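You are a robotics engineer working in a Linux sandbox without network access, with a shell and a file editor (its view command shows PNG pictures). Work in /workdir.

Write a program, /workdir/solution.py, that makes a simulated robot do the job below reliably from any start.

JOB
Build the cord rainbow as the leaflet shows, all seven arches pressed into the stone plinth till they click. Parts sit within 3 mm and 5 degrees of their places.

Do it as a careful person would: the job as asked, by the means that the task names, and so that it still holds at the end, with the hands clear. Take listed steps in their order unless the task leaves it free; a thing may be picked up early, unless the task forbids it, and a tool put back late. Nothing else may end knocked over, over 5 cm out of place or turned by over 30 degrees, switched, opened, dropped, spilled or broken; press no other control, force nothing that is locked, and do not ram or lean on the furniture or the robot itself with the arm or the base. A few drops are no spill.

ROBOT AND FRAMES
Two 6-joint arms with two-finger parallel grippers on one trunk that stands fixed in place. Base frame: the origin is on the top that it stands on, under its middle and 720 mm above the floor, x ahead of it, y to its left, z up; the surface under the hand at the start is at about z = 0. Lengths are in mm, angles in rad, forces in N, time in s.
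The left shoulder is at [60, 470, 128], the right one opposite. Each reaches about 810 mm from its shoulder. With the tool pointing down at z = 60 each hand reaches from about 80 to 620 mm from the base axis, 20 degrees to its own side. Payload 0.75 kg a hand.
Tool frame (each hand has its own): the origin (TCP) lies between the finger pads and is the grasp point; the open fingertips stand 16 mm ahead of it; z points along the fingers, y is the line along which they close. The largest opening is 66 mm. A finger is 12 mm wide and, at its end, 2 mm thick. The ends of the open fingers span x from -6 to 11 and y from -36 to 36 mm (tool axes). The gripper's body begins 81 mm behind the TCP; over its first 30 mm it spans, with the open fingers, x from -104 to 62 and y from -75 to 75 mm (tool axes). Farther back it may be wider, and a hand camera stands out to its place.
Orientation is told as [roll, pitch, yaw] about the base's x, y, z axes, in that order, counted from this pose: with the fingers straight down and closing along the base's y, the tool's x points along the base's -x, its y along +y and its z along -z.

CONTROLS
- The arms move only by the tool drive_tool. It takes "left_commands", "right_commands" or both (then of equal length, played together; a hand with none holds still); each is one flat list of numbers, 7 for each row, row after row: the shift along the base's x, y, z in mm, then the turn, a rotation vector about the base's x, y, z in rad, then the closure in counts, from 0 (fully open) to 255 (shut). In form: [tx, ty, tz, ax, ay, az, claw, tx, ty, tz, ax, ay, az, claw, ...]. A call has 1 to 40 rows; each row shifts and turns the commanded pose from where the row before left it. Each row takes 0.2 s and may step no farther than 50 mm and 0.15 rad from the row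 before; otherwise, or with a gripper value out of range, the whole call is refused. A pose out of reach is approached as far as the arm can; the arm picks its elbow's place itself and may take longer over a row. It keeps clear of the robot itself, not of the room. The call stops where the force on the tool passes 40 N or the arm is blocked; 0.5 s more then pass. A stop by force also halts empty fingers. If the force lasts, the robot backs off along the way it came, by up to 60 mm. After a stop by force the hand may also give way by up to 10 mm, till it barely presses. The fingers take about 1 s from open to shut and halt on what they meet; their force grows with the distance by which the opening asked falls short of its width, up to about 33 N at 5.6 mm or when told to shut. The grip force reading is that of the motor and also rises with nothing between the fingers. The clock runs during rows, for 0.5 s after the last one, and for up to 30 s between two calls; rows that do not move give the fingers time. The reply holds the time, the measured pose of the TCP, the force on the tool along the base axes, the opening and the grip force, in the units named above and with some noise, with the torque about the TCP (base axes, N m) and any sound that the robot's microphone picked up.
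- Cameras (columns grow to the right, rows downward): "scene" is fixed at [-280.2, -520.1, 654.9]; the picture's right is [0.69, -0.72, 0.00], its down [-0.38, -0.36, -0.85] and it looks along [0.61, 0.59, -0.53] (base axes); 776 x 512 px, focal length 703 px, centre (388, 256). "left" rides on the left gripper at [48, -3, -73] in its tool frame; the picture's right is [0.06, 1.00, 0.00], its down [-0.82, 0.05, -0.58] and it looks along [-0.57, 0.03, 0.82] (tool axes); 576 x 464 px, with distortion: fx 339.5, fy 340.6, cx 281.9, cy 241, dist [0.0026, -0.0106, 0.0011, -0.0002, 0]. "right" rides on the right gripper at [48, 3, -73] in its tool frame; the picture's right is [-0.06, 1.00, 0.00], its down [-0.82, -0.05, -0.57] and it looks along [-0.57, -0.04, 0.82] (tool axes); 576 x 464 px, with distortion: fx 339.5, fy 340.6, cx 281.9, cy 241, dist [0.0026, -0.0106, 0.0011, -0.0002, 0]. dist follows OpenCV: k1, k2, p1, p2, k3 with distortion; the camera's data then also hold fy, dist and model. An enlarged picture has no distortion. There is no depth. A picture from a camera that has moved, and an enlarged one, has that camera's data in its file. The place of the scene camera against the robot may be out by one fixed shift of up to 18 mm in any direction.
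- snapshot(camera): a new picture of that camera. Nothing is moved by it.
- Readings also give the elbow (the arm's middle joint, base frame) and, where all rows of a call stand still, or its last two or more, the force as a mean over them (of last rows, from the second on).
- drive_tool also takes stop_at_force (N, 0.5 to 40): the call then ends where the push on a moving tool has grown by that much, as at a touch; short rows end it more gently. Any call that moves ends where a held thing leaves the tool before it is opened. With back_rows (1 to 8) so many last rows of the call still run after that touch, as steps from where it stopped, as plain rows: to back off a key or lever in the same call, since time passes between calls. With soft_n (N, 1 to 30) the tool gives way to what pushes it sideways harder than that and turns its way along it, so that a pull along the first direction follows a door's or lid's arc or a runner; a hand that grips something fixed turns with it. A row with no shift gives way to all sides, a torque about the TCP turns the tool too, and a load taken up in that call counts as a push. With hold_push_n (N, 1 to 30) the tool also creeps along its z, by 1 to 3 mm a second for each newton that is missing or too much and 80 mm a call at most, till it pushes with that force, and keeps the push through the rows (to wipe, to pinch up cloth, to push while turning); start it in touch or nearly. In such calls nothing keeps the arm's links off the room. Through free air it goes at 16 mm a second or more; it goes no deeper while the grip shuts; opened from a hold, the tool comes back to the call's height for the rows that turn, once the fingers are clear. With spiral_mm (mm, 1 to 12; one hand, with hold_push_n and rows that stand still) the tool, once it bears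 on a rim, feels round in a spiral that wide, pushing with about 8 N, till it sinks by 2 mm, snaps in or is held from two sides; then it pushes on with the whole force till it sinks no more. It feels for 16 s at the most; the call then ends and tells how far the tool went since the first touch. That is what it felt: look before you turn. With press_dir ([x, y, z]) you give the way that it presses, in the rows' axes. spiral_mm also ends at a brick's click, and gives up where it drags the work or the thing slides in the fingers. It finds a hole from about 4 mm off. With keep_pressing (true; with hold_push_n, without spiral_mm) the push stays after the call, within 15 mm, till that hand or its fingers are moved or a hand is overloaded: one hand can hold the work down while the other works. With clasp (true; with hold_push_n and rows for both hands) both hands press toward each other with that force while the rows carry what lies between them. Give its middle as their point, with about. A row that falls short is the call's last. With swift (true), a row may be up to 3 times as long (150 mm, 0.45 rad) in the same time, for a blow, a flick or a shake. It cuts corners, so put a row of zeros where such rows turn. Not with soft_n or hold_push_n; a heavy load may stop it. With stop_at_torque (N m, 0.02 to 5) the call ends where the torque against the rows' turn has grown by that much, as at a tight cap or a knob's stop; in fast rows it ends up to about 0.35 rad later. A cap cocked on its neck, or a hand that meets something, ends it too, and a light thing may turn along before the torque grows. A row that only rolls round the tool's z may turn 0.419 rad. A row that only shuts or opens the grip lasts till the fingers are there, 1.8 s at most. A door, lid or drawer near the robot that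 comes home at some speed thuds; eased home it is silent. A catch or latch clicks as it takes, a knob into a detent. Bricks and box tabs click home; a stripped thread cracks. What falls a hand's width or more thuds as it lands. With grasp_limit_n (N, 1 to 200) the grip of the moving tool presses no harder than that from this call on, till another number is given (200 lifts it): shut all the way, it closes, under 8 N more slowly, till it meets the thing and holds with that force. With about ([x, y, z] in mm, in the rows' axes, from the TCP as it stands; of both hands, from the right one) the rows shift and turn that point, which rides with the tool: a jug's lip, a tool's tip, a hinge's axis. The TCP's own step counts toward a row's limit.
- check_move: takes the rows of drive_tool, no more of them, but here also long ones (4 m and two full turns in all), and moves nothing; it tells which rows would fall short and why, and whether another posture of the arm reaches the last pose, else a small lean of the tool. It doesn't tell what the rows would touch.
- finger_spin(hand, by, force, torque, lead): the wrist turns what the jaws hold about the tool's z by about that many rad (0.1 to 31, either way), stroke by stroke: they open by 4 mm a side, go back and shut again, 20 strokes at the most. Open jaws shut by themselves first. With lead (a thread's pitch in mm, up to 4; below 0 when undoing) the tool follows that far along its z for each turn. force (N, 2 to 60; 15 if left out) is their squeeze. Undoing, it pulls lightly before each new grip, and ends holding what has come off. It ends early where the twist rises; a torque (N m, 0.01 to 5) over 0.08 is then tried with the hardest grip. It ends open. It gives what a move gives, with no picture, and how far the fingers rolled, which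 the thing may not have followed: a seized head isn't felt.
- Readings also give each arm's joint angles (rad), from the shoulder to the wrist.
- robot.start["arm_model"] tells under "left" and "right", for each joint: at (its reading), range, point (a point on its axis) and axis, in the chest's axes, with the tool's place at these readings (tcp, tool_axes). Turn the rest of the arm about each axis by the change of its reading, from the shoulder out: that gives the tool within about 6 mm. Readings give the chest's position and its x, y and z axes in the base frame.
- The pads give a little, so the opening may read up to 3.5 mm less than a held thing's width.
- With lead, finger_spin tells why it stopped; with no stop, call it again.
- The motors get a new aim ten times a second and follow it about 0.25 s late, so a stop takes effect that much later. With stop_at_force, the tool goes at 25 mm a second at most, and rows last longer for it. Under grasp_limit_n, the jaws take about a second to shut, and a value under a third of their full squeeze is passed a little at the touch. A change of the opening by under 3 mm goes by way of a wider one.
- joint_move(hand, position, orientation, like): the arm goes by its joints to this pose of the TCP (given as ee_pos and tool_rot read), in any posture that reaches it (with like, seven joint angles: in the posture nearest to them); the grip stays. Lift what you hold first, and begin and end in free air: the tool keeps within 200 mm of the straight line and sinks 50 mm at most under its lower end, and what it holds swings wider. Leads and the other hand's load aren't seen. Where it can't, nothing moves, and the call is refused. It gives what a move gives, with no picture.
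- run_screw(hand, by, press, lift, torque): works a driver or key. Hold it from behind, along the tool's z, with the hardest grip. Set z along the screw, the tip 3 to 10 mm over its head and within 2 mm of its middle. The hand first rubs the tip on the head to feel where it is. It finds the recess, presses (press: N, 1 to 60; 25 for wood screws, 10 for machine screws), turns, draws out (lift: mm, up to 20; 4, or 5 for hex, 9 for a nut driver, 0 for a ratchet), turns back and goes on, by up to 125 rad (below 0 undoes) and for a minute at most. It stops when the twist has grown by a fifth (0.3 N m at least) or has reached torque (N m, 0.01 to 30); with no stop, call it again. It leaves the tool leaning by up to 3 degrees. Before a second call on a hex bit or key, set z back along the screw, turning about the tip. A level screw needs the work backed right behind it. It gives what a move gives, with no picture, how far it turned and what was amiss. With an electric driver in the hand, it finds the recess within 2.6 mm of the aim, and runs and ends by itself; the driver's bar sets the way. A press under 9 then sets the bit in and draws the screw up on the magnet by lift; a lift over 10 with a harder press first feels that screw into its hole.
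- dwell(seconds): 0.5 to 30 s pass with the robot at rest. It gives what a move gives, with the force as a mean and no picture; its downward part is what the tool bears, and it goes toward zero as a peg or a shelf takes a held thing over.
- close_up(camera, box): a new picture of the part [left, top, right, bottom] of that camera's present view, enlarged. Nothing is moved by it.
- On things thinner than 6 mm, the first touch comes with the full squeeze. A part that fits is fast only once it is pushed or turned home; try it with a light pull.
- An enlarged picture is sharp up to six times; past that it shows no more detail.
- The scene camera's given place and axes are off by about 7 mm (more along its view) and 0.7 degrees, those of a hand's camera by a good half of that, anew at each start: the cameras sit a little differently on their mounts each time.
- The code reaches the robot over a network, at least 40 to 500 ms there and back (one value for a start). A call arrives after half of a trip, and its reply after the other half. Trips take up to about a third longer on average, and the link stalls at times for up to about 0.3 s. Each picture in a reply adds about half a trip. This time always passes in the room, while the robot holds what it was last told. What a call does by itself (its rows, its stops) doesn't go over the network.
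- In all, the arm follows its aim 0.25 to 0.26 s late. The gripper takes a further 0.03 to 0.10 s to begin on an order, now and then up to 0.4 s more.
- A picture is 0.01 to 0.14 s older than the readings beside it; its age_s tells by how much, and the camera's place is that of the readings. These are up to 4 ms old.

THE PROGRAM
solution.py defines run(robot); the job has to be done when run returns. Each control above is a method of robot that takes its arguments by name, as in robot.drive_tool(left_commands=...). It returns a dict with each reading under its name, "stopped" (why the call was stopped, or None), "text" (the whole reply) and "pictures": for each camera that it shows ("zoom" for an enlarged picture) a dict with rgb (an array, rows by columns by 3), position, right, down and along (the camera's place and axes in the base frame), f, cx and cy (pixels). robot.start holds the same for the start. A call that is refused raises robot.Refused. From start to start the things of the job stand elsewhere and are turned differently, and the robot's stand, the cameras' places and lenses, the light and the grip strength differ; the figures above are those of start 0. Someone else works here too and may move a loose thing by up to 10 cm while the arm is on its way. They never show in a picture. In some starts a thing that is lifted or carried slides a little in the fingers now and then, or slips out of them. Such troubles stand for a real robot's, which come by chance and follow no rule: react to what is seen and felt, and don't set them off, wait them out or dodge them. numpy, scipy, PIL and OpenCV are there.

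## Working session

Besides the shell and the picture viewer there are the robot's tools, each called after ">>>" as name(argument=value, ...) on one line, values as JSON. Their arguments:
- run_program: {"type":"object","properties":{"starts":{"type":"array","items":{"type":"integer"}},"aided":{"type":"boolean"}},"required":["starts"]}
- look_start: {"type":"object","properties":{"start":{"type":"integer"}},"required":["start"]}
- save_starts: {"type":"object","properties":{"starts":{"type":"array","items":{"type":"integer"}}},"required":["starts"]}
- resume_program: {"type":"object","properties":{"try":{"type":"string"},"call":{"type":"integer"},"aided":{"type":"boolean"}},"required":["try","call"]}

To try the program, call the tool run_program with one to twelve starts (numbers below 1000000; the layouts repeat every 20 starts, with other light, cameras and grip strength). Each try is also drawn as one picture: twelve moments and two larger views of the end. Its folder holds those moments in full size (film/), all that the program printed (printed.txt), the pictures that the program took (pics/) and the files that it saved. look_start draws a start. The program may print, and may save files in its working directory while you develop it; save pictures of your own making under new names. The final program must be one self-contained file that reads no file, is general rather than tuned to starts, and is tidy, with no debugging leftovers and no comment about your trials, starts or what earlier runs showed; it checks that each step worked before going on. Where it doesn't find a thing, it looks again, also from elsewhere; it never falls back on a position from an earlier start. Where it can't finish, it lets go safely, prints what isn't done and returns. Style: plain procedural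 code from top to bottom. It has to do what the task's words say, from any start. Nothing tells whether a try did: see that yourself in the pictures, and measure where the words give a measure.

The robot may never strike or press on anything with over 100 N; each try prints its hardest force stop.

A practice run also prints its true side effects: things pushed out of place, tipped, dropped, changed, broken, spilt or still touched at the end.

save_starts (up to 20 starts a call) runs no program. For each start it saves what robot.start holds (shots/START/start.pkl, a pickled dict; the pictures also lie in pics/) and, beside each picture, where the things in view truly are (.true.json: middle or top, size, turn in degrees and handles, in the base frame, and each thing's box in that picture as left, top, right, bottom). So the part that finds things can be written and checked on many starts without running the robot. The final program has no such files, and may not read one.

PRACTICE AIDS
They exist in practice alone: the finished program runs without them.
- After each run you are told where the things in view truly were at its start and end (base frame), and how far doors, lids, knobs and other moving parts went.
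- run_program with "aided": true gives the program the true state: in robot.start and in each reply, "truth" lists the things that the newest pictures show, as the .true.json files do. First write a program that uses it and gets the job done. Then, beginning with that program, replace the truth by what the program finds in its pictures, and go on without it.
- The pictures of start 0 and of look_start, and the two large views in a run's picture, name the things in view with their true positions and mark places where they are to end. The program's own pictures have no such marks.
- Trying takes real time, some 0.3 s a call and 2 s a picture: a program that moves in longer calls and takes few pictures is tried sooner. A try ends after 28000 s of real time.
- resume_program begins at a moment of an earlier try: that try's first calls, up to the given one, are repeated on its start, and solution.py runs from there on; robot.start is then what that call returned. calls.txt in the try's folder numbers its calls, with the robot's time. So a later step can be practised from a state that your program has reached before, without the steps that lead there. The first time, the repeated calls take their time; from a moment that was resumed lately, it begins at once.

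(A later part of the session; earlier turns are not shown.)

```bash
cd /workdir/s; cat a_geom.py b_see.py
```

```text
"""Builds the cord rainbow: seven arches, smallest first, from their racks into the stone plinth.

The arms' readings are some millimetres and degrees off, so one Kalman filter holds the errors of
both arms and their cameras together with the poses of the plinth and of the arch being worked on.
It is fed with the edges of the plinth and the middle lines of the cords. One hand carries an
arch while the camera of the other hand measures it against the holes.
Lengths are in mm, angles in rad, poses are 4 x 4 matrices in the base frame.
"""
from types import SimpleNamespace

import cv2
import numpy as np
from scipy.ndimage import gaussian_filter1d, map_coordinates, uniform_filter1d
from scipy.spatial.distance import cdist
from scipy.spatial.transform import Rotation

# ---------------------------------------------------------------- the kit

NAMES = ('purple', 'blue', 'teal', 'green', 'yellow', 'orange', 'red')  # the leaflet's order
# hue and its tolerance in degrees, least saturation
COLOURS = ((279, 30, .28), (218, 19, .38), (177, 20, .38), (105, 32, .25),
           (43, 10, .58), (23.5, 9, .58), (5, 10, .52))
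RADII = 20. + 14 * np.arange(7)     # of the arches' middle lines
HEIGHTS = RADII + 30                # of an arch's crown over the ends of its ferrules
HOLES = np.r_[-RADII[::-1], RADII]  # along the plinth
CORD, FERRULE, PIN, HOLE = 6., 7., 15., 3.1
PLINTH_HALF, PLINTH_TOP, RACK_TOP = (125., 36.), 34., 22.

# ---------------------------------------------------------------- the robot

HANDS = ('left', 'right')
OTHER = {'left': 'right', 'right': 'left'}
DOWN = np.diag([-1., 1., -1., 1.])
UPPER_ARM, FOREARM, HAND, FINGERTIP = (59.55, 0., 300.), 300., 200., 16.
JOINT_RANGE = np.array([[-2.4, -1.6, .5, -2.2, .3, -2.9], [2.4, 1.1, 2.9, 2.2, 2.1, 2.9]])
LEVERS = np.array([500., 500., 400., 200., 250., 120.])  # mm that the hand moves per rad
PLAY = np.array([[-2, -25, -12, -5, -4, -6], [5, 8, 6, 4, 6, 6]]) / 1000  # command minus reading

# ---------------------------------------------------------------- the filter's state

# for each arm: 6 joint offsets, 3 sags, 3 shifts of its foot, 3 of its gripper, 6 for its camera
ARM = {'left': slice(0, 21), 'right': slice(21, 42)}
PLINTH, ARCH, SHAKE = slice(42, 48), slice(48, 54), slice(54, 60)
ARM_DOUBT = ([.015, .02, .02, .035, .04, .04] + [.006] * 3 + [2.5] * 3 + [.8] * 3
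             + [2.5, 2.5, 5.5] + [.007] * 3)
STANDING = np.array([1, 1, .01, .0001, .0001, .02])  # how a thing on the table can be off, per mm

w = SimpleNamespace()  # all that is known of the robot and the room


class Trouble(Exception):
    """A step did not work."""


# ---------------------------------------------------------------- poses (all take stacks too)

def pose(rotation, position):
    rotation, position = np.asarray(rotation, float), np.asarray(position, float)
    T = np.zeros(np.broadcast_shapes(rotation.shape[:-2], position.shape[:-1]) + (4, 4))
    T[..., :3, :3], T[..., :3, 3], T[..., 3, 3] = rotation, position, 1
    return T


def vector(*parts):
    return np.stack(np.broadcast_arrays(*parts), -1).astype(float)


def shift(x=0, y=0, z=0):
    return pose(np.eye(3), vector(x, y, z))


def turn(axis, angle):
    i, j = {'x': (1, 2), 'y': (2, 0), 'z': (0, 1)}[axis]
    T = shift(np.zeros(np.shape(angle)))
    T[..., i, i] = T[..., j, j] = np.cos(angle)
    T[..., j, i], T[..., i, j] = np.sin(angle), -np.sin(angle)
    return T


def nudge(d):
    """The pose given by a shift and a rotation vector."""
    rotation = Rotation.from_rotvec(d[..., 3:].reshape(-1, 3)).as_matrix()
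    return pose(rotation.reshape(d.shape[:-1] + (3, 3)), d[..., :3])


def difference(A, B):
    """The shift and the rotation vector, in base axes, that lead from pose A to pose B."""
    return np.r_[B[:3, 3] - A[:3, 3], Rotation.from_matrix(B[:3, :3] @ A[:3, :3].T).as_rotvec()]


def inverse(T):
    back = np.swapaxes(T[..., :3, :3], -1, -2)
    return pose(back, -(back @ T[..., :3, 3:])[..., 0])


def place(T, points):
    return points @ np.swapaxes(T[..., :3, :3], -1, -2) + T[..., None, :3, 3]


def length(v):
    return np.linalg.norm(v, axis=-1)


def unit(v):
    return v / np.maximum(length(v), 1e-9)[..., None]


def grid(*ranges):
    return [g.ravel() for g in np.meshgrid(*ranges)]


# ---------------------------------------------------------------- kinematics

def links(hand, q):
    """The poses of upper arm, forearm and tool."""
    upper = shift(*w.shoulder[hand]) @ turn('z', q[..., 0]) @ turn('y', q[..., 1])
    fore = upper @ shift(*UPPER_ARM) @ turn('y', q[..., 2])
    wrist = turn('z', q[..., 3]) @ turn('y', q[..., 4]) @ turn('z', q[..., 5])
    return upper, fore, fore @ shift(z=FOREARM) @ wrist @ shift(z=HAND)


def joints(hand, T):
    """The joint angles for a pose of the tool; out of reach, the elbow comes out straight."""
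    d = T[..., :3, 3] - HAND * T[..., :3, 2] - w.shoulder[hand]
    upper, span = length(UPPER_ARM), length(d)
    waist = np.arctan2(d[..., 1], d[..., 0])
    slope = np.arctan2(length(d[..., :2]), d[..., 2])
    near, far = (np.arccos(np.clip((a * a + span ** 2 - b * b) / (2 * a * span), -1, 1))
                 for a, b in ((upper, FOREARM), (FOREARM, upper)))
    shoulder = slope - near - np.arctan2(UPPER_ARM[0], UPPER_ARM[2])
    M = turn('y', -slope - far) @ turn('z', -waist) @ T
    return vector(waist, shoulder, slope + far - shoulder, np.arctan2(M[..., 1, 2], M[..., 0, 2]),
                  np.arccos(np.clip(M[..., 2, 2], -1, 1)), np.arctan2(M[..., 2, 1], -M[..., 2, 0]))


def room_in_joints(q):
    return np.minimum(q - JOINT_RANGE[0], JOINT_RANGE[1] - q).min(-1)


def joint_errors(hand, q, x):
    """What the true joint angles have more than the readings q."""
    errors = x[..., ARM[hand]]
    fore = np.sin(q[1] + q[2])
    hand_out = fore * np.cos(q[4]) + np.cos(q[1] + q[2]) * np.sin(q[4]) * np.cos(q[3])
    loads = (np.sin(q[1] + .2) + fore + .3 * hand_out - 1, fore + .3 * hand_out - 1, hand_out)
    sags = errors[..., 6:9] * loads
    return errors[..., :6] + sags @ np.eye(6)[[1, 2, 4]]


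def tool_pose(hand, q=None, x=None):
    """Where the tool truly is at the readings q."""
    q, x = w.q[hand] if q is None else q, w.x if x is None else x
    foot, gripper = (pose(np.eye(3), x[..., ARM[hand]][..., i:i + 3]) for i in (9, 12))
    return foot @ links(hand, q + joint_errors(hand, q, x))[2] @ gripper


def true_joints(hand):
    return joints(hand, tool_pose(hand))


def readings_for(hand, T):
    """The readings at which the tool truly has the pose T."""
    errors = w.x[ARM[hand]]
    q = joints(hand, shift(*-errors[9:12]) @ T @ shift(*-errors[12:15]))
    return q - joint_errors(hand, q - errors[:6], w.x)


def camera_pose(picture, x=None):
    x, name = w.x if x is None else x, picture['camera']
    return tool_pose(name, picture['q'], x) @ w.mount[name] @ nudge(x[..., ARM[name]][..., 15:])


def plinth_pose(x=None):
    """Its origin is the middle of its top, x runs along the holes."""
    return w.plinth @ nudge((w.x if x is None else x)[..., PLINTH])


def arch_pose(x=None):
    """Its origin is the crown of the middle line, x runs across the span, z away from the pins."""
    x = w.x if x is None else x
    carrier = tool_pose(w.holder, x=x) if w.holder else np.eye(4)
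    return carrier @ w.arch @ nudge(x[..., ARCH])


def seat_pose(k, x=None):
    return plinth_pose(x) @ shift(z=HEIGHTS[k])


# ---------------------------------------------------------------- shapes, as rows of x, y, z, radius

def arch_line(k, step, short=0.):
    """Points and directions of an arch's middle line, up to `short` of its ferrules' ends."""
    half = RADII[k] * (np.pi / 2 - 1) + HEIGHTS[k] - short
    s = np.linspace(-half, half, 2 * int(half / step) + 1)
    a = np.clip(s / RADII[k], -np.pi / 2, np.pi / 2)
    points = vector(RADII[k] * np.sin(a), 0, RADII[k] * (np.cos(a) - 1 + abs(a)) - abs(s))
    return points, vector(np.cos(a), 0, -np.sin(a))


def pin_tips(k):
    return vector([-RADII[k], RADII[k]], 0, -HEIGHTS[k] - PIN)


def plinth_edges():
    """Points and directions of the top's outline and of the holes' rims, and which are rims."""
    (long, wide), t, s = PLINTH_HALF, np.linspace(-.94, .94, 30), np.linspace(-.85, .85, 10)
    points, directions = [], []
    for side in (-1, 1):
        points += [vector(t * long, side * wide, 0), vector(side * long, s * wide, 0)]
        directions += [vector(0 * t - side, 0, 0), vector(0, 0 * s + side, 0)]
    hole, a = grid(HOLES, np.arange(8) * np.pi / 4)
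    points.append(vector(hole + HOLE * np.cos(a), HOLE * np.sin(a), 0))
    directions.append(vector(-np.sin(a), np.cos(a), 0))
    points = np.vstack(points)
    return points, np.vstack(directions), np.arange(len(points)) >= len(points) - len(a)


def finger_edges(width):
    """Points and directions of the fingertips' outline, as their own camera sees it."""
    starts = np.array([(12, 8, 1), (8.8, 0, 16), (-1.1, 0, 16)]) + (0, width / 2, 0)
    ends = np.array([(8.8, 2, 16), (-1.1, 0, 16), (-3.6, 0, 1)]) + (0, width / 2, 0)
    points = (starts + np.linspace(.2, .85, 8)[:, None, None] * (ends - starts)).reshape(-1, 3)
    directions = np.tile(unit(ends - starts), (8, 1))
    return np.vstack([points, points * (1, -1, 1)]), np.vstack([directions, directions * (-1, 1, -1)])


def balls_at(T, balls):
    centres = place(T, balls[:, :3])
    return np.concatenate([centres, np.broadcast_to(balls[:, 3:], centres.shape[:-1] + (1,))], -1)


def arch_balls(k):
    line = arch_line(k, 7, 3)[0]
    return np.vstack([np.c_[line, np.full(len(line), CORD)], np.c_[pin_tips(k) + (0, 0, 3), (3, 3)]])


def gripper_balls(width):
    up, across, side = grid((1, 6, 12, 19, 27, 36, 47, 60, 74, 87), (-1, 0, 1), (-1, 1))
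    radius = 1 + .205 * np.minimum(up, 63)
    half = np.minimum(6 + .3 * up, 25) - radius
    fingers = vector(across * half, side * (width / 2 + radius), FINGERTIP - up, radius)
    x, y = grid((-12, 12), np.linspace(-63, 63, 8))
    body = [(0, 0, -125, 32), (0, 0, -165, 32), (0, 0, -200, 40), (52, 0, -80, 12),
            (-50, 0, -125, 20), (-82, 12, -120, 27), (-82, -12, -120, 27)]
    return np.vstack([fingers, vector(x, y, -94, 14), body])


def arm_balls(hand, q, width, load=()):
    """The arm at the true joint angles q; load are the balls of what it holds, in the tool's frame."""
    upper, fore, tool = links(hand, q)
    return np.concatenate([
        balls_at(tool, np.vstack([gripper_balls(width), np.reshape(load, (-1, 4))])),
        balls_at(fore, vector(0, 0, np.linspace(0, 255, 7), 36)),
        balls_at(upper, vector(0, 0, np.linspace(140, 300, 4), 45))], -2)


def held_balls(hand):
    if w.holder != hand:
        return np.zeros((0, 4))
    return balls_at(w.arch @ nudge(w.x[ARCH]), arch_balls(w.k))


def present_balls(hand):
    return arm_balls(hand, true_joints(hand), w.width[hand])


def standing_balls(skip=None):
    """The arches that are in no hand, and the trunk."""
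    poses = {**w.loose, **{k: seat_pose(k) for k in range(w.seated)}}
    z = np.arange(30, 500, 50)
    trunk = vector(-.3 * np.maximum(z - 80, 0), 0, z, 55)
    return np.vstack([trunk] + [balls_at(T, arch_balls(k)) for k, T in poses.items() if k != skip])


def plinth_balls():
    if w.plinth is None:
        return np.zeros((0, 4))
    x, y = grid(np.linspace(-112, 112, 11), (-23, 0, 23))
    return balls_at(plinth_pose(), vector(x, y, -15, 18))


def hidden(eye, points, balls, behind_too=False):
    """Which points a ball covers, seen from the eye."""
    centres, rays = balls[:, :3] - eye, points - eye
    along = unit(rays) @ centres.T
    covers = (centres ** 2).sum(1) - along ** 2 < balls[:, 3] ** 2
    in_front = behind_too | (along < length(rays)[:, None])
    return (covers & in_front & (along > 15)).any(1)


# ---------------------------------------------------------------- pictures

def project(picture, points):
    """The pixels of points that are given in the camera's frame."""
    depth = np.maximum(points[..., 2], 1)
    x, y = points[..., 0] / depth, points[..., 1] / depth
    if 'dist' in picture:
        k1, k2, p1, p2, k3 = picture['dist']
        r = np.minimum(x * x + y * y, 2)
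        gain = 1 + r * (k1 + r * (k2 + r * k3))
        x, y = (x * gain + 2 * p1 * x * y + p2 * (r + 2 * x * x),
                y * gain + p1 * (r + 2 * y * y) + 2 * p2 * x * y)
    return vector(picture['f'] * x + picture['cx'], picture.get('fy', picture['f']) * y + picture['cy']) - .5


def rays(picture, pixels):
    """The directions of pixels, in the camera's frame."""
    K = np.array([[picture['f'], 0, picture['cx'] - .5],
                  [0, picture.get('fy', picture['f']), picture['cy'] - .5], [0, 0, 1]])
    xy = cv2.undistortPoints(np.array(pixels, float).reshape(-1, 1, 2), K,
                             np.array(picture.get('dist', np.zeros(5)), float))[:, 0]
    return np.c_[xy, np.ones(len(xy))]


def on_level(picture, pixels, z):
    """The points at height z that these pixels show."""
    camera = camera_pose(picture)
    directions = rays(picture, pixels) @ camera[:3, :3].T
    return camera[:3, 3] + directions * ((z - camera[2, 3]) / np.minimum(directions[:, 2:], -.01))


def in_picture(picture, points, border=4):
    pixels, size = project(picture, points), np.array(picture['rgb'].shape[1::-1])
    return ((pixels > border) & (pixels < size - 1 - border)).all(-1) & (points[..., 2] > 30)


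def stated_pose(picture):
    axes = np.array([picture['right'], picture['down'], picture['along']]).T
    return pose(Rotation.from_matrix(axes).as_matrix(), picture['position'])


def take(camera, around=None):
    """A new picture, enlarged to the points `around` if there are any."""
    picture = None
    if around is not None:
        lens = dict(w.lens[camera], camera=camera, q=w.q[camera])
        size = np.array(lens['rgb'].shape[1::-1])
        pixels = np.clip(project(lens, place(inverse(camera_pose(lens)), around)), 0, size)
        half = size * max((np.ptp(pixels, axis=0) / size).max() * .56, 1 / 12)
        if half[0] < .45 * size[0]:
            middle = np.clip((pixels.min(0) + pixels.max(0)) / 2, half, size - half)
            box = [int(v) for v in np.r_[middle - half, middle + half]]
            picture = w.robot.close_up(camera=camera, box=box)['pictures']['zoom']
    if picture is None:
        picture = w.robot.snapshot(camera=camera)['pictures'][camera]
    return dict(picture, camera=camera, q=joints(camera, stated_pose(picture) @ inverse(w.mount[camera])))


def likeness(rgb, k):
    """Above zero where a colour is that of arch k."""
    hue, tolerance, least = COLOURS[k]
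    hsv = cv2.cvtColor(np.ascontiguousarray(rgb, np.float32), cv2.COLOR_RGB2HSV)
    off = abs((hsv[..., 0] - hue + 180) % 360 - 180)
    chroma = hsv[..., 1] * hsv[..., 2]
    return np.minimum.reduce([1 - off / tolerance, 4 * (hsv[..., 1] - least), (chroma - 7) / 10])


# ---------------------------------------------------------------- edges and middle lines

def profiles(picture, points, directions, sideways, offsets, spread):
    """The colours across lines, at these offsets, as a mean over a short stretch of each line."""
    along = np.linspace(-spread, spread, 5)[:, None, None, None] * directions[:, None]
    pixels = project(picture, points[:, None] + sideways[:, None] * offsets[:, None] + along)
    colours = cv2.remap(picture['rgb'].astype(np.float32), pixels.reshape(-1, len(offsets), 2).astype(np.float32),
                        None, cv2.INTER_LINEAR, borderMode=cv2.BORDER_REPLICATE)
    return colours.reshape(5, len(points), len(offsets), 3).mean(0)


def find_edges(picture, points, directions, sideways, reach, pixel, dark_inside):
    """How far sideways of each point the clearest edge lies, or NaN."""
    step = pixel / 4
    offsets = np.arange(-int(reach / step) - 6, int(reach / step) + 7) * step
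    grey = profiles(picture, points, directions, sideways, offsets, min(.7 * pixel, .5)).mean(2)
    rise = gaussian_filter1d(grey, 3, axis=1, order=1) * 4
    strength = np.where(dark_inside[:, None], rise, abs(rise))
    best, row = strength[:, 6:-6].argmax(1) + 6, np.arange(len(points))
    a, b, c = (strength[row, best + i] for i in (-1, 0, 1))
    found = offsets[best] + step * np.clip(.5 * (a - c) / np.minimum(a - 2 * b + c, -1e-6), -1, 1)
    return np.where((b >= a) & (b >= c) & (b > 2), found, np.nan)


def find_middles(picture, points, directions, sideways, reach, pixel, k):
    """How far sideways of each point the middle of a cord of colour k lies, or NaN."""
    step, rim = .2, int((CORD + 3 + 2 * pixel) / .2)
    offsets = np.arange(-int(reach / step) - rim, int(reach / step) + rim + 1) * step
    like = likeness(profiles(picture, points, directions, sideways, offsets, 1.8), k)
    inside = (like > 0).astype(np.float32)
    match = 2 * uniform_filter1d(inside, int(2 * CORD / step)) - uniform_filter1d(inside, 2 * rim)
    best, row = match[:, rim:-rim].argmax(1) + rim, np.arange(len(points))
    good, ends = match[row, best] > .8, []
    for side in (-1, 1):
        index = best[:, None] + side * np.arange(rim, 0, -1)  # from outside toward the middle
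        first = (like[row[:, None], index] > 0).argmax(1)
        good &= first > 0
        ends.append(offsets[index[row, first]])
    good &= abs(ends[1] - ends[0] - 1.9 * CORD) < 1 + 2.3 * pixel
    return np.where(good, (ends[0] + ends[1]) / 2, np.nan)


def find_holes(picture, size):
    """The row of holes, of about that size in pixels: their places along it and their pixels."""
    grey = cv2.GaussianBlur(picture['rgb'].astype(np.float32).mean(2), (0, 0), .7)
    disc = cv2.getStructuringElement(cv2.MORPH_ELLIPSE, (int(size * 1.8) | 1,) * 2)
    ground = cv2.morphologyEx(grey, cv2.MORPH_CLOSE, disc)
    _, _, stats, pixels = cv2.connectedComponentsWithStats(np.uint8((grey < .75 * ground) & (ground > 30)))
    area, box = stats[:, 4], stats[:, 2:4]
    pixels = pixels[(area > .1 * size ** 2) & (area < 2 * size ** 2)
                    & (area > .45 * box.prod(1)) & (box.max(1) < 2 * size)]
    if len(pixels) < 10:
        return None
    spots, best = on_level(picture, pixels, PLINTH_TOP)[:, :2], {}
    for i, j in zip(*np.nonzero(np.triu(abs(cdist(spots, spots) - 41) < 9))):  # the inner pair
        row = {6: i, 7: j}
        for last, other, numbers in ((i, j, range(5, -1, -1)), (j, i, range(8, 14))):
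            step = (spots[last] - spots[other]) * 14 / 40
            for number in numbers:
                misses = length(spots - spots[last] - step)
                if misses.min() > 2.5:
                    break
                row[number] = misses.argmin()
                step, last = .6 * step + .4 * (spots[row[number]] - spots[last]), row[number]
        best = max(best, row, key=len)
    if len(best) < 11:
        return None
    return HOLES[sorted(best)], pixels[[best[number] for number in sorted(best)]]


# ---------------------------------------------------------------- the filter

def forget(part, doubt):
    """Starts a part of the state anew."""
    w.x[part], w.cov[part, :], w.cov[:, part] = 0, 0, 0
    w.cov[part, part] = np.diag(np.square(doubt))


def loosen(part, doubt):
    w.cov[part, part] += np.diag(np.square(doubt))


def part_to_track(name, picture):
    """'plinth', 'fingers', 'arch' for the one being worked on, or the number of a seated arch."""
    part = SimpleNamespace(name=name, k=None, noise=.1, least=25)
    if name == 'plinth':
        part.points, part.directions, part.dark_inside = plinth_edges()
        part.pose, part.limit = plinth_pose, np.where(part.dark_inside, 3., 9.)
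    elif name == 'fingers':
        part.points, part.directions = finger_edges(w.width[picture['camera']])
        part.pose, part.limit = lambda x: tool_pose(picture['camera'], picture['q'], x), 20.
        part.dark_inside, part.least = np.ones(len(part.points), bool), 32
    else:
        part.k, part.limit, part.least = w.k if name == 'arch' else name, 25., 6
        part.points, part.directions = arch_line(part.k, 3.5, FERRULE + 3)
        part.pose, part.noise = (arch_pose, .2) if name == 'arch' else (lambda x: seat_pose(name, x), 1.)
    return part


def visible(picture, part, x):
    """Which points of a part nothing covers; for a cord, both its sides have to be free."""
    if part.name == 'fingers':
        return np.ones(len(part.points), bool)
    camera, T = camera_pose(picture, x), part.pose(x)
    eye, points = camera[:3, 3], place(T, part.points)
    others = [standing_balls(part.k)] + [present_balls(hand) for hand in HANDS]
    if w.holder and part.name != 'arch':
        others.append(balls_at(arch_pose(x), arch_balls(w.k)))
    others = np.vstack(others) + (0, 0, 0, 1.5)
    if part.k is None:
        return in_picture(picture, place(inverse(camera), points)) & ~hidden(eye, points, others)
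    sideways, free = unit(np.cross(part.directions @ T[:3, :3].T, points - eye)), True
    for side in (points - (CORD + 1.5) * sideways, points + (CORD + 1.5) * sideways):
        free &= in_picture(picture, place(inverse(camera), side)) & ~hidden(eye, side, others)
        free &= ~hidden(eye, side, balls_at(T, arch_balls(part.k)), behind_too=True)
    return free


def find_marks(picture, part, states, cov, least_reach):
    """Measures a part. Each mark is a plane through the camera on which one of its points lies."""
    seen = nudge(states[:, SHAKE]) @ inverse(camera_pose(picture, states)) @ part.pose(states)
    points, directions = place(seen, part.points), part.directions @ seen[0, :3, :3].T
    sideways = unit(np.cross(points[0], directions))
    slopes = ((points[1:] - points[0]) * sideways).sum(-1) / .01
    doubt = 3 * np.sqrt((slopes * (cov @ slopes)).sum(0))
    free = visible(picture, part, states[0])
    use = free & (np.maximum(doubt, least_reach) < part.limit)
    marks = SimpleNamespace(part=part, free=free.sum(), points=part.points[:0], normals=part.points[:0],
                            pixel=1., reach=least_reach)
    if not use.any():
        return marks
    points, directions, sideways = points[0, use], directions[use], sideways[use]
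    marks.pixel = np.median(points[:, 2]) / picture['f']
    marks.reach = max(np.percentile(doubt[use], 80), least_reach)
    reach = marks.reach + 2 * marks.pixel + .5
    if part.k is None:
        offsets = find_edges(picture, points, directions, sideways, reach, marks.pixel, part.dark_inside[use])
    else:
        offsets = find_middles(picture, points, directions, sideways, reach + 1, marks.pixel, part.k)
    found = np.isfinite(offsets)
    marks.points = part.points[use][found]
    marks.normals = unit(np.cross(points + sideways * offsets[:, None], directions))[found]
    return marks


def hole_marks(picture, holes):
    """The marks that a row of holes gives: two planes for each hole."""
    along, pixels = holes
    ends = project(picture, place(inverse(camera_pose(picture)) @ plinth_pose(), vector([-100, 100], 0, 0)))
    along = along * np.sign((ends[1] - ends[0]) @ (pixels[-1] - pixels[0]))
    normals = np.vstack([unit(np.cross(rays(picture, pixels), axis)) for axis in np.eye(3)[:2]])
    return SimpleNamespace(part=part_to_track('plinth', picture), points=vector(np.tile(along, 2), 0, 0),
                           normals=normals, pixel=1., reach=2.)


def misses(picture, marks, states):
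    seen = nudge(states[:, SHAKE]) @ inverse(camera_pose(picture, states)) @ marks.part.pose(states)
    return (place(seen, marks.points) * marks.normals).sum(-1)


def track(picture, names, holes=None):
    """Fits these parts to the picture. Returns those that don't fit; if all do, the state is updated."""
    forget(SHAKE, [.15] * 3 + [.0004] * 3)
    root, size = np.linalg.cholesky(w.cov), len(w.x)
    probes = np.vstack([np.zeros(size), .01 * root.T])
    parts, change, cov = [part_to_track(name, picture) for name in names], np.zeros(size), np.eye(size)
    all_marks = [hole_marks(picture, holes)] if holes else None
    for number in range(6):
        if number or not holes:
            least = [m.reach / 2.5 for m in all_marks] if number > bool(holes) else [0] * len(parts)
            all_marks = [find_marks(picture, part, w.x + root @ change + probes, cov, reach)
                         for part, reach in zip(parts, least)]
        noise = np.concatenate([np.full(len(m.points), m.part.noise + .3 * m.pixel + m.reach / 6) for m in all_marks])
        for tolerance in (30, 4, 1.5, 1.5):
            errors = np.hstack([misses(picture, m, w.x + root @ change + probes) for m in all_marks]) / noise
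            slopes, weights = (errors[1:] - errors[0]) / .01, 1 / (1 + (errors[0] / tolerance) ** 2)
            cov = np.linalg.inv(np.eye(size) + (slopes * weights) @ slopes.T)
            change -= cov @ (change + slopes @ (weights * errors[0]))
    x, bad = w.x + root @ change, []
    for m in all_marks:
        close = (abs(misses(picture, m, x[None])[0]) < .2 + 2 * m.part.noise + .7 * m.pixel).sum()
        m.close = close
        if close < max(m.part.least, .45 * m.free):
            bad.append(m.part.name)
    w.last_fit = (all_marks, x, change @ change)
    if not bad and change @ change > 60:
        bad = list(names)
    if not bad:
        w.x, w.cov = x, root @ cov @ root.T
    return bad


# ---------------------------------------------------------------- searching by colour

def cord_map(picture, k):
    """For each pixel, how deep it lies in a patch of colour k; below zero outside of one."""
    if k not in picture.setdefault('maps', {}):
        mask = np.uint8(likeness(cv2.GaussianBlur(picture['rgb'].astype(np.float32), (0, 0), .8), k) > 0)
        mask = cv2.medianBlur(mask, 3)
        picture['maps'][k] = cv2.distanceTransform(mask, cv2.DIST_L2, 5) - cv2.distanceTransform(1 - mask, cv2.DIST_L2, 5)
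    return picture['maps'][k]


def match(pictures, k, poses):
    """For each pose and picture, the share of arch k's line that lies on a cord of its colour."""
    line, shares = arch_line(k, HEIGHTS[k] / 8, FERRULE + 3)[0], []
    for picture in pictures:
        points = place(inverse(camera_pose(picture)) @ poses, line)
        radius = CORD * picture['f'] / np.maximum(points[..., 2], 30)
        depth = cord_map(picture, k)
        thickest = cv2.dilate(depth, np.ones((2 * int(min(np.median(radius), 25)) + 5,) * 2))
        where = np.moveaxis(project(picture, points)[..., ::-1], -1, 0)
        depth, thickest = (map_coordinates(m, where, order=1, cval=-99) / radius for m in (depth, thickest))
        good = np.exp(-np.minimum(depth - .9, 0) ** 2) * (thickest > .45) * (thickest < 1.9) * (points[..., 2] > 30)
        shares.append(good.mean(1))
    return np.array(shares).T


def best_match(pictures, k, poses, spread):
    """The pose near these that matches best, and its share in each picture."""
    for scale in (1, .6, .35, .2):
        best = poses[np.argsort(-match(pictures, k, poses).sum(1))[:25]]
        poses = np.vstack([best, np.repeat(best, 20, 0) @ nudge(w.random.normal(size=(20 * len(best), 6)) * spread * scale)])
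    shares = match(pictures, k, poses)
    return poses[shares.sum(1).argmax()], shares[shares.sum(1).argmax()]


def crown_spots(pictures, k, z):
    """Where on the table the crown of arch k could be, if it is at height z."""
    spots = [np.zeros((0, 3))]
    for picture in pictures:
        depth = cord_map(picture, k)
        pixels = np.argwhere((depth > 1.2) & (depth > cv2.dilate(depth, np.ones((3, 3))) - .6))[:, ::-1]
        if len(pixels):
            spots.append(on_level(picture, pixels, z))
    spots = np.unique(np.round(np.vstack(spots)[:, :2] / 7) * 7, axis=0)
    spots = spots[(spots[:, 0] > -50) & (spots[:, 0] < 600) & (abs(spots[:, 1]) < 750)]
    return spots[w.random.permutation(len(spots))[:700]]


def search_standing(pictures, k, level):
    """The best pose for arch k upright on that level, and its share in each picture."""
    spots, yaws = crown_spots(pictures, k, level + HEIGHTS[k]), np.arange(16) * np.pi / 16
    if not len(spots):
        return None, np.zeros(len(pictures))
    poses = shift(*spots.T, level + HEIGHTS[k])[:, None] @ turn('z', yaws)
    return best_match(pictures, k, poses.reshape(-1, 4, 4), 4 * STANDING)
```

```bash
cd /workdir/s; cat c_plan.py d_move.py
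```

```text
# ---------------------------------------------------------------- planning

MARGIN = 22.        # kept from everything on the way
CANOPY = 165.       # no arch stands higher; an empty hand travels above it
TIP_MIDDLE = 3.     # of the pads, along the tool's x
PICK_WIDTH = 22.    # opening of the fingers between the arches of a rack
HOVER = HEIGHTS * .25 + 46  # an arch this far above its seat is clear of the one below


def travel(a, b):
    return length((a - b) * LEVERS)


def obstacles(hand, skip=None):
    other = OTHER[hand]
    arm = arm_balls(other, true_joints(other), w.width[other], held_balls(other))
    return np.vstack([standing_balls(skip), plinth_balls(), arm + (0, 0, 0, 15)])


def gap(balls, others):
    """For each stack of balls, its least distance from the others."""
    nearest = (cdist(balls[..., :3].reshape(-1, 3), others[:, :3]) - others[:, 3]).min(1)
    return (nearest.reshape(balls.shape[:-1]) - balls[..., 3]).min(-1)


def clearance(hand, q, others, floor):
    """For each posture, the room to the obstacles, to the floor and to where leaflets may lean."""
    balls = arm_balls(hand, q, w.width[hand], held_balls(hand))
    x, _, z, radius = np.moveaxis(balls, -1, 0)
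    return vector(gap(balls, others), (z - radius).min(-1) - floor,
                  (np.maximum(345 + .35 * z - x, z - 265) - radius).min(-1))


def plan_route(hand, goal, skip=None):
    """Postures that lead to the goal clear of everything, by two other postures at most."""
    start, others = true_joints(hand), obstacles(hand, skip)
    floor = RACK_TOP if w.holder == hand else CANOPY
    at_ends = clearance(hand, np.array([start, goal]), others, floor) - 2
    known = {}

    def free(i, j):
        if (i, j) not in known:
            q = np.linspace(nodes[i], nodes[j], int(travel(nodes[i], nodes[j]) / 15) + 2)
            from_start, from_goal = (at + travel(q, end)[:, None] * (.15, .3, 0)
                                     for at, end in zip(at_ends, (start, goal)))
            need = np.minimum(np.minimum(from_start, from_goal), MARGIN)
            known[i, j] = all((clearance(hand, q[part], others, floor) >= need[part]).all()
                              for part in (np.s_[len(q) // 2 % 4::4], np.s_[:]))
        return known[i, j]

    nodes = np.array([start, goal])
    if free(0, 1):
        return [goal]
    for spread in (50, 110):
        share = np.clip(w.random.uniform(-.4, 1.4, (400, 1)), 0, 1)
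        vias = start + share * (goal - start) + spread * (w.random.normal(size=(400, 6)) - (0, 1, 0, 0, 0, 0)) / LEVERS
        vias = vias[room_in_joints(vias) > 0]
        vias = vias[(clearance(hand, vias, others, floor) >= np.minimum(MARGIN, (MARGIN, MARGIN, at_ends[:, 2].min()))).all(1)]
        nodes, known = np.vstack([start, goal, vias[:120]]), {}
        far = travel(nodes[:, None], nodes)
        cost = far[0][:, None] + far + far[1] + 40 * (far > 0)
        checked = 0
        for i, j in zip(*np.unravel_index(np.argsort(cost, axis=None), cost.shape)):
            if min(i, j) > 1 and free(0, i) and free(j, 1):
                checked += 1
                if i == j or free(i, j):
                    return [nodes[i], goal] if i == j else [nodes[i], nodes[j], goal]
                if checked > 150:
                    break
    raise Trouble(f'no free way for the {hand} hand')


def plan_view(hand, points, distances, slopes, unlike=(), across=None, extra=None, roll=.5):
    """A posture from which the hand's camera sees the points, from another side than the places
    `unlike` and not along the direction `across`. extra are balls that will be in the way."""
    n, centre, uniform = 6000, (points.min(0) + points.max(0)) / 2, w.random.uniform
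    upside_down = np.array([[0, -1, 0, 0], [-1, 0, 0, 0], [0, 0, -1, 0], [0, 0, 0, 1.]])
    cameras = (shift(*centre) @ turn('z', uniform(-np.pi, np.pi, n)) @ turn('y', np.pi / 2 - uniform(*slopes, n))
               @ shift(z=uniform(*distances, n)) @ upside_down @ turn('z', w.random.normal(0, roll, n))
               @ turn('x', uniform(-.4, .2, n)))
    tools = cameras @ inverse(w.mount[hand])
    q, tips = joints(hand, tools), tools[:, :3, 3]
    good = (room_in_joints(q) > .1) & (tips[:, 0] > 70) & (tips[:, 2] > CANOPY + 35) & (abs(tips[:, 1]) < 520)
    q, cameras = q[good], cameras[good]
    eyes = cameras[:, :3, 3]
    framed = in_picture(w.lens[hand], place(inverse(cameras), points), 15)
    cost = .25 * travel(q, true_joints(hand)) + 1000 * (1 - framed.mean(1))
    for eye in unlike:
        angle = np.arccos(np.clip(unit(eyes - centre) @ unit(eye - centre), -1, 1))
        cost += 600 * np.maximum(1 - angle / .8, 0)
    if across is not None:
        cost += 1500 * np.maximum(abs(unit((eyes - centre)[:, :2]) @ across[:2]) - .75, 0)
    extra = np.zeros((0, 4)) if extra is None else extra
    others, best = np.vstack([obstacles(hand), extra]), (np.inf, None)
    covers = np.vstack([others[others[:, 2] > CANOPY - 60][:, :4], standing_balls(w.k)])
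    for i in np.argsort(cost)[:400]:
        if cost[i] > best[0]:
            break
        if (clearance(hand, q[i], others, CANOPY) > MARGIN + 8).all():
            own = balls_at(links(hand, q[i])[2], gripper_balls(66)) + (0, 0, 0, 2)
            total = cost[i] + 700 * hidden(eyes[i], points, np.vstack([covers, own])).mean()
            best = min(best, (total, i), key=lambda pair: pair[0])
    if best[1] is None:
        raise Trouble(f'no place to look from for the {hand} hand')
    return q[best[1]]


def plan_grasp(k, arch, hands=HANDS):
    """The hand, the tool's pose in the arch's frame and the side (0 or pi) that the arch turns to
    the plinth, such that it can be taken from where it is and be seated, leaning as little as may be."""
    pitch, roll, flip, depth, side = grid(np.radians(np.arange(-30, 31, 6)), np.radians(np.arange(-30, 31, 5)),
                                          (0, np.pi), (7.5, 5.5), (0, np.pi))
    grips = turn('y', pitch) @ turn('x', roll) @ DOWN @ turn('z', flip) @ shift(-TIP_MIDDLE, 0, depth - FINGERTIP)
    picks, seats = arch @ grips, seat_pose(k) @ turn('z', side) @ grips
    steps = np.array([picks, seats, picks @ shift(z=-45), shift(z=35) @ picks, shift(z=HOVER[k]) @ seats])
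    around_pick = np.vstack([standing_balls(k), plinth_balls()])
    options = []
    for hand in hands:
        q = joints(hand, steps)
        room = room_in_joints(q).min(0)
        cost = (100 * (pitch ** 2 + 1.5 * roll ** 2) + 4 * (7.5 - depth) + 150 * np.maximum(.3 - room, 0)
                + abs(q[0, :, 5] - q[1, :, 5]) + abs(q[:2, :, 5]).sum(0))
        good = np.flatnonzero(room > -.1)
        good = good[np.argsort(cost[good])[:300]]
        if len(good):
            at_pick = gap(arm_balls(hand, q[0, good], PICK_WIDTH), around_pick)
            at_seat = gap(arm_balls(hand, q[1, good], 2 * CORD - 1), standing_balls(k))
            total = cost[good] + 1.5 * np.maximum(7 - at_pick, 0) ** 2 + 12 * np.maximum(1.5 - at_seat, 0)
            i = good[total.argmin()]
            w.last_grasp = (np.degrees([pitch[i], roll[i]]), depth[i], room[i], at_pick[total.argmin()], at_seat[total.argmin()], total.min())
            options.append((total.min(), hand, grips[i], side[i], w.last_grasp))
    if not options:
        raise Trouble(f'no hand reaches both the {NAMES[k]} arch and its seat')
    best = min(options, key=lambda option: option[0])
    w.last_grasp = best[4]
    return best[1:4]


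def clear_of(hand, T, direction, least, skip=None):
    """The nearest pose beyond `least` in that direction where the hand has room, as far as it reaches."""
    poses = pose(np.eye(3), np.outer(least + np.arange(0, 130, 10), direction)) @ T
    q = joints(hand, poses)
    reached = max(1, int(np.cumprod(room_in_joints(q) > -.1).sum()))
    room = clearance(hand, q[:reached], obstacles(hand, skip), 0)[:, 0]
    return poses[np.argmax(np.minimum(room, MARGIN) - .2 * np.arange(reached))]


# ---------------------------------------------------------------- moving

def read_pose(reply, hand):
    return pose(Rotation.from_euler('xyz', reply[hand + '_tool_rot']).as_matrix(), reply[hand + '_ee_pos']) @ DOWN


def note(reply):
    for hand in HANDS:
        w.q[hand], w.width[hand] = joints(hand, read_pose(reply, hand)), reply[hand + '_width']
    w.clicked |= any(line.startswith('heard') and 'snap' in line for line in reply['text'].splitlines())


def drive(hand, aims, still=1):
    """Commands these joint angles, one in each row."""
    rows, poses = [], links(hand, np.vstack([w.aim[hand], *aims]))[2]
    for a, b in zip(poses, poses[1:]):
        step = difference(a, b)
        parts = int(max(length(step[:3]) / 48, length(step[3:]) / .145)) + 1
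        rows += [np.r_[step / parts, w.claw[hand]]] * parts
    rows += [np.r_[np.zeros(6), w.claw[hand]]] * still
    w.aim[hand] = np.vstack([w.aim[hand], *aims])[-1]
    for first in range(0, len(rows), 40):
        reply = w.robot.drive_tool(**{hand + '_commands': np.ravel(rows[first:first + 40]).tolist()})
        note(reply)
        if reply['stopped']:
            w.aim[hand] = w.q[hand] + w.play[hand].mean(0)
            raise Trouble(f'the {hand} hand was stopped: {reply["stopped"]}')


def follow(hand, path, learn=False):
    """Moves through these readings. Friction holds each joint till its command is some way ahead,
    so that play is added; short free moves teach how wide it is."""
    (low, high), at, aim, aims = w.play[hand], w.q[hand], w.aim[hand], []
    way = np.zeros(6)
    for q in path:
        moves = abs(q - at) * LEVERS > .35
        way = np.where(moves, np.sign(q - at), way)
        aim, at = np.where(moves, q + np.where(way > 0, high, low), aim), np.where(moves, q, at)
        aims.append(aim)
    drive(hand, aims)
    if learn:
        lag, usual = aim - w.q[hand], PLAY[1] - PLAY[0]
        low, high = low + .6 * (way < 0) * (lag - low), high + .6 * (way > 0) * (lag - high)
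        width = np.clip(high - low, .5 * usual, 1.3 * usual)
        w.play[hand] = np.array([np.where(way > 0, high - width, low), np.where(way > 0, high, low + width)])


def eased(rows):
    t = np.linspace(0, 1, int(np.ceil(rows)) + 1)[1:]
    return t - np.sin(2 * np.pi * t) / (4 * np.pi)


def go(hand, goal, skip=None):
    """Travels to the true joint angles `goal`, round whatever is in the way."""
    at, path, speed = true_joints(hand), [], 25 if w.holder == hand else 35
    for q in plan_route(hand, goal, skip):
        poses = links(hand, np.linspace(at, q, 8))[2]
        steps = np.array([difference(a, b) for a, b in zip(poses, poses[1:])])
        rows = 1 + np.maximum(length(steps[:, :3]) / speed, length(steps[:, 3:]) / .1).sum()
        path += [readings_for(hand, T) for T in links(hand, at + np.outer(eased(rows), q - at))[2]]
        at = q
    follow(hand, path)
    loosen(ARM[hand], [.0005] * 6 + [0] * 15)


def straight(hand, T, speed=8., learn=True):
    """Moves the tool along a line, by about `speed` mm in a row."""
    start = tool_pose(hand)
    step = difference(start, T)
    if room_in_joints(joints(hand, T)) < -.2:
        raise Trouble(f'the {hand} hand does not reach there')
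    path = []
    for t in eased(max(length(step[:3]) / speed, length(step[3:]) * 150 / speed, 2)):
        part = nudge(t * step)
        path.append(readings_for(hand, pose(part[:3, :3] @ start[:3, :3], start[:3, 3] + part[:3, 3])))
    follow(hand, path, learn)


def settle(hand, T, tolerance, tries=5):
    """Corrects till the fingertips are within the tolerance of where the pose T has them."""
    for _ in range(tries):
        step = difference(tool_pose(hand), T)
        if max(length(step[:3]), 60 * length(step[3:])) < tolerance:
            break
        straight(hand, T)


def open_to(hand, width):
    claw = int(np.clip(255 - 3.82 * width, 0, 255))
    if claw != w.claw[hand]:
        rows = 2 + abs(claw - w.claw[hand]) // 50
        w.claw[hand] = claw
        drive(hand, [], rows)


def park(hand):
    goal = joints(hand, shift(250, .92 * w.shoulder[hand][1], 330) @ DOWN)
    if travel(goal, true_joints(hand)) > 60:
        go(hand, goal)


def look_from(hand, points, *view, **options):
    open_to(hand, 66)
    go(hand, plan_view(hand, points, *view, **options))
```

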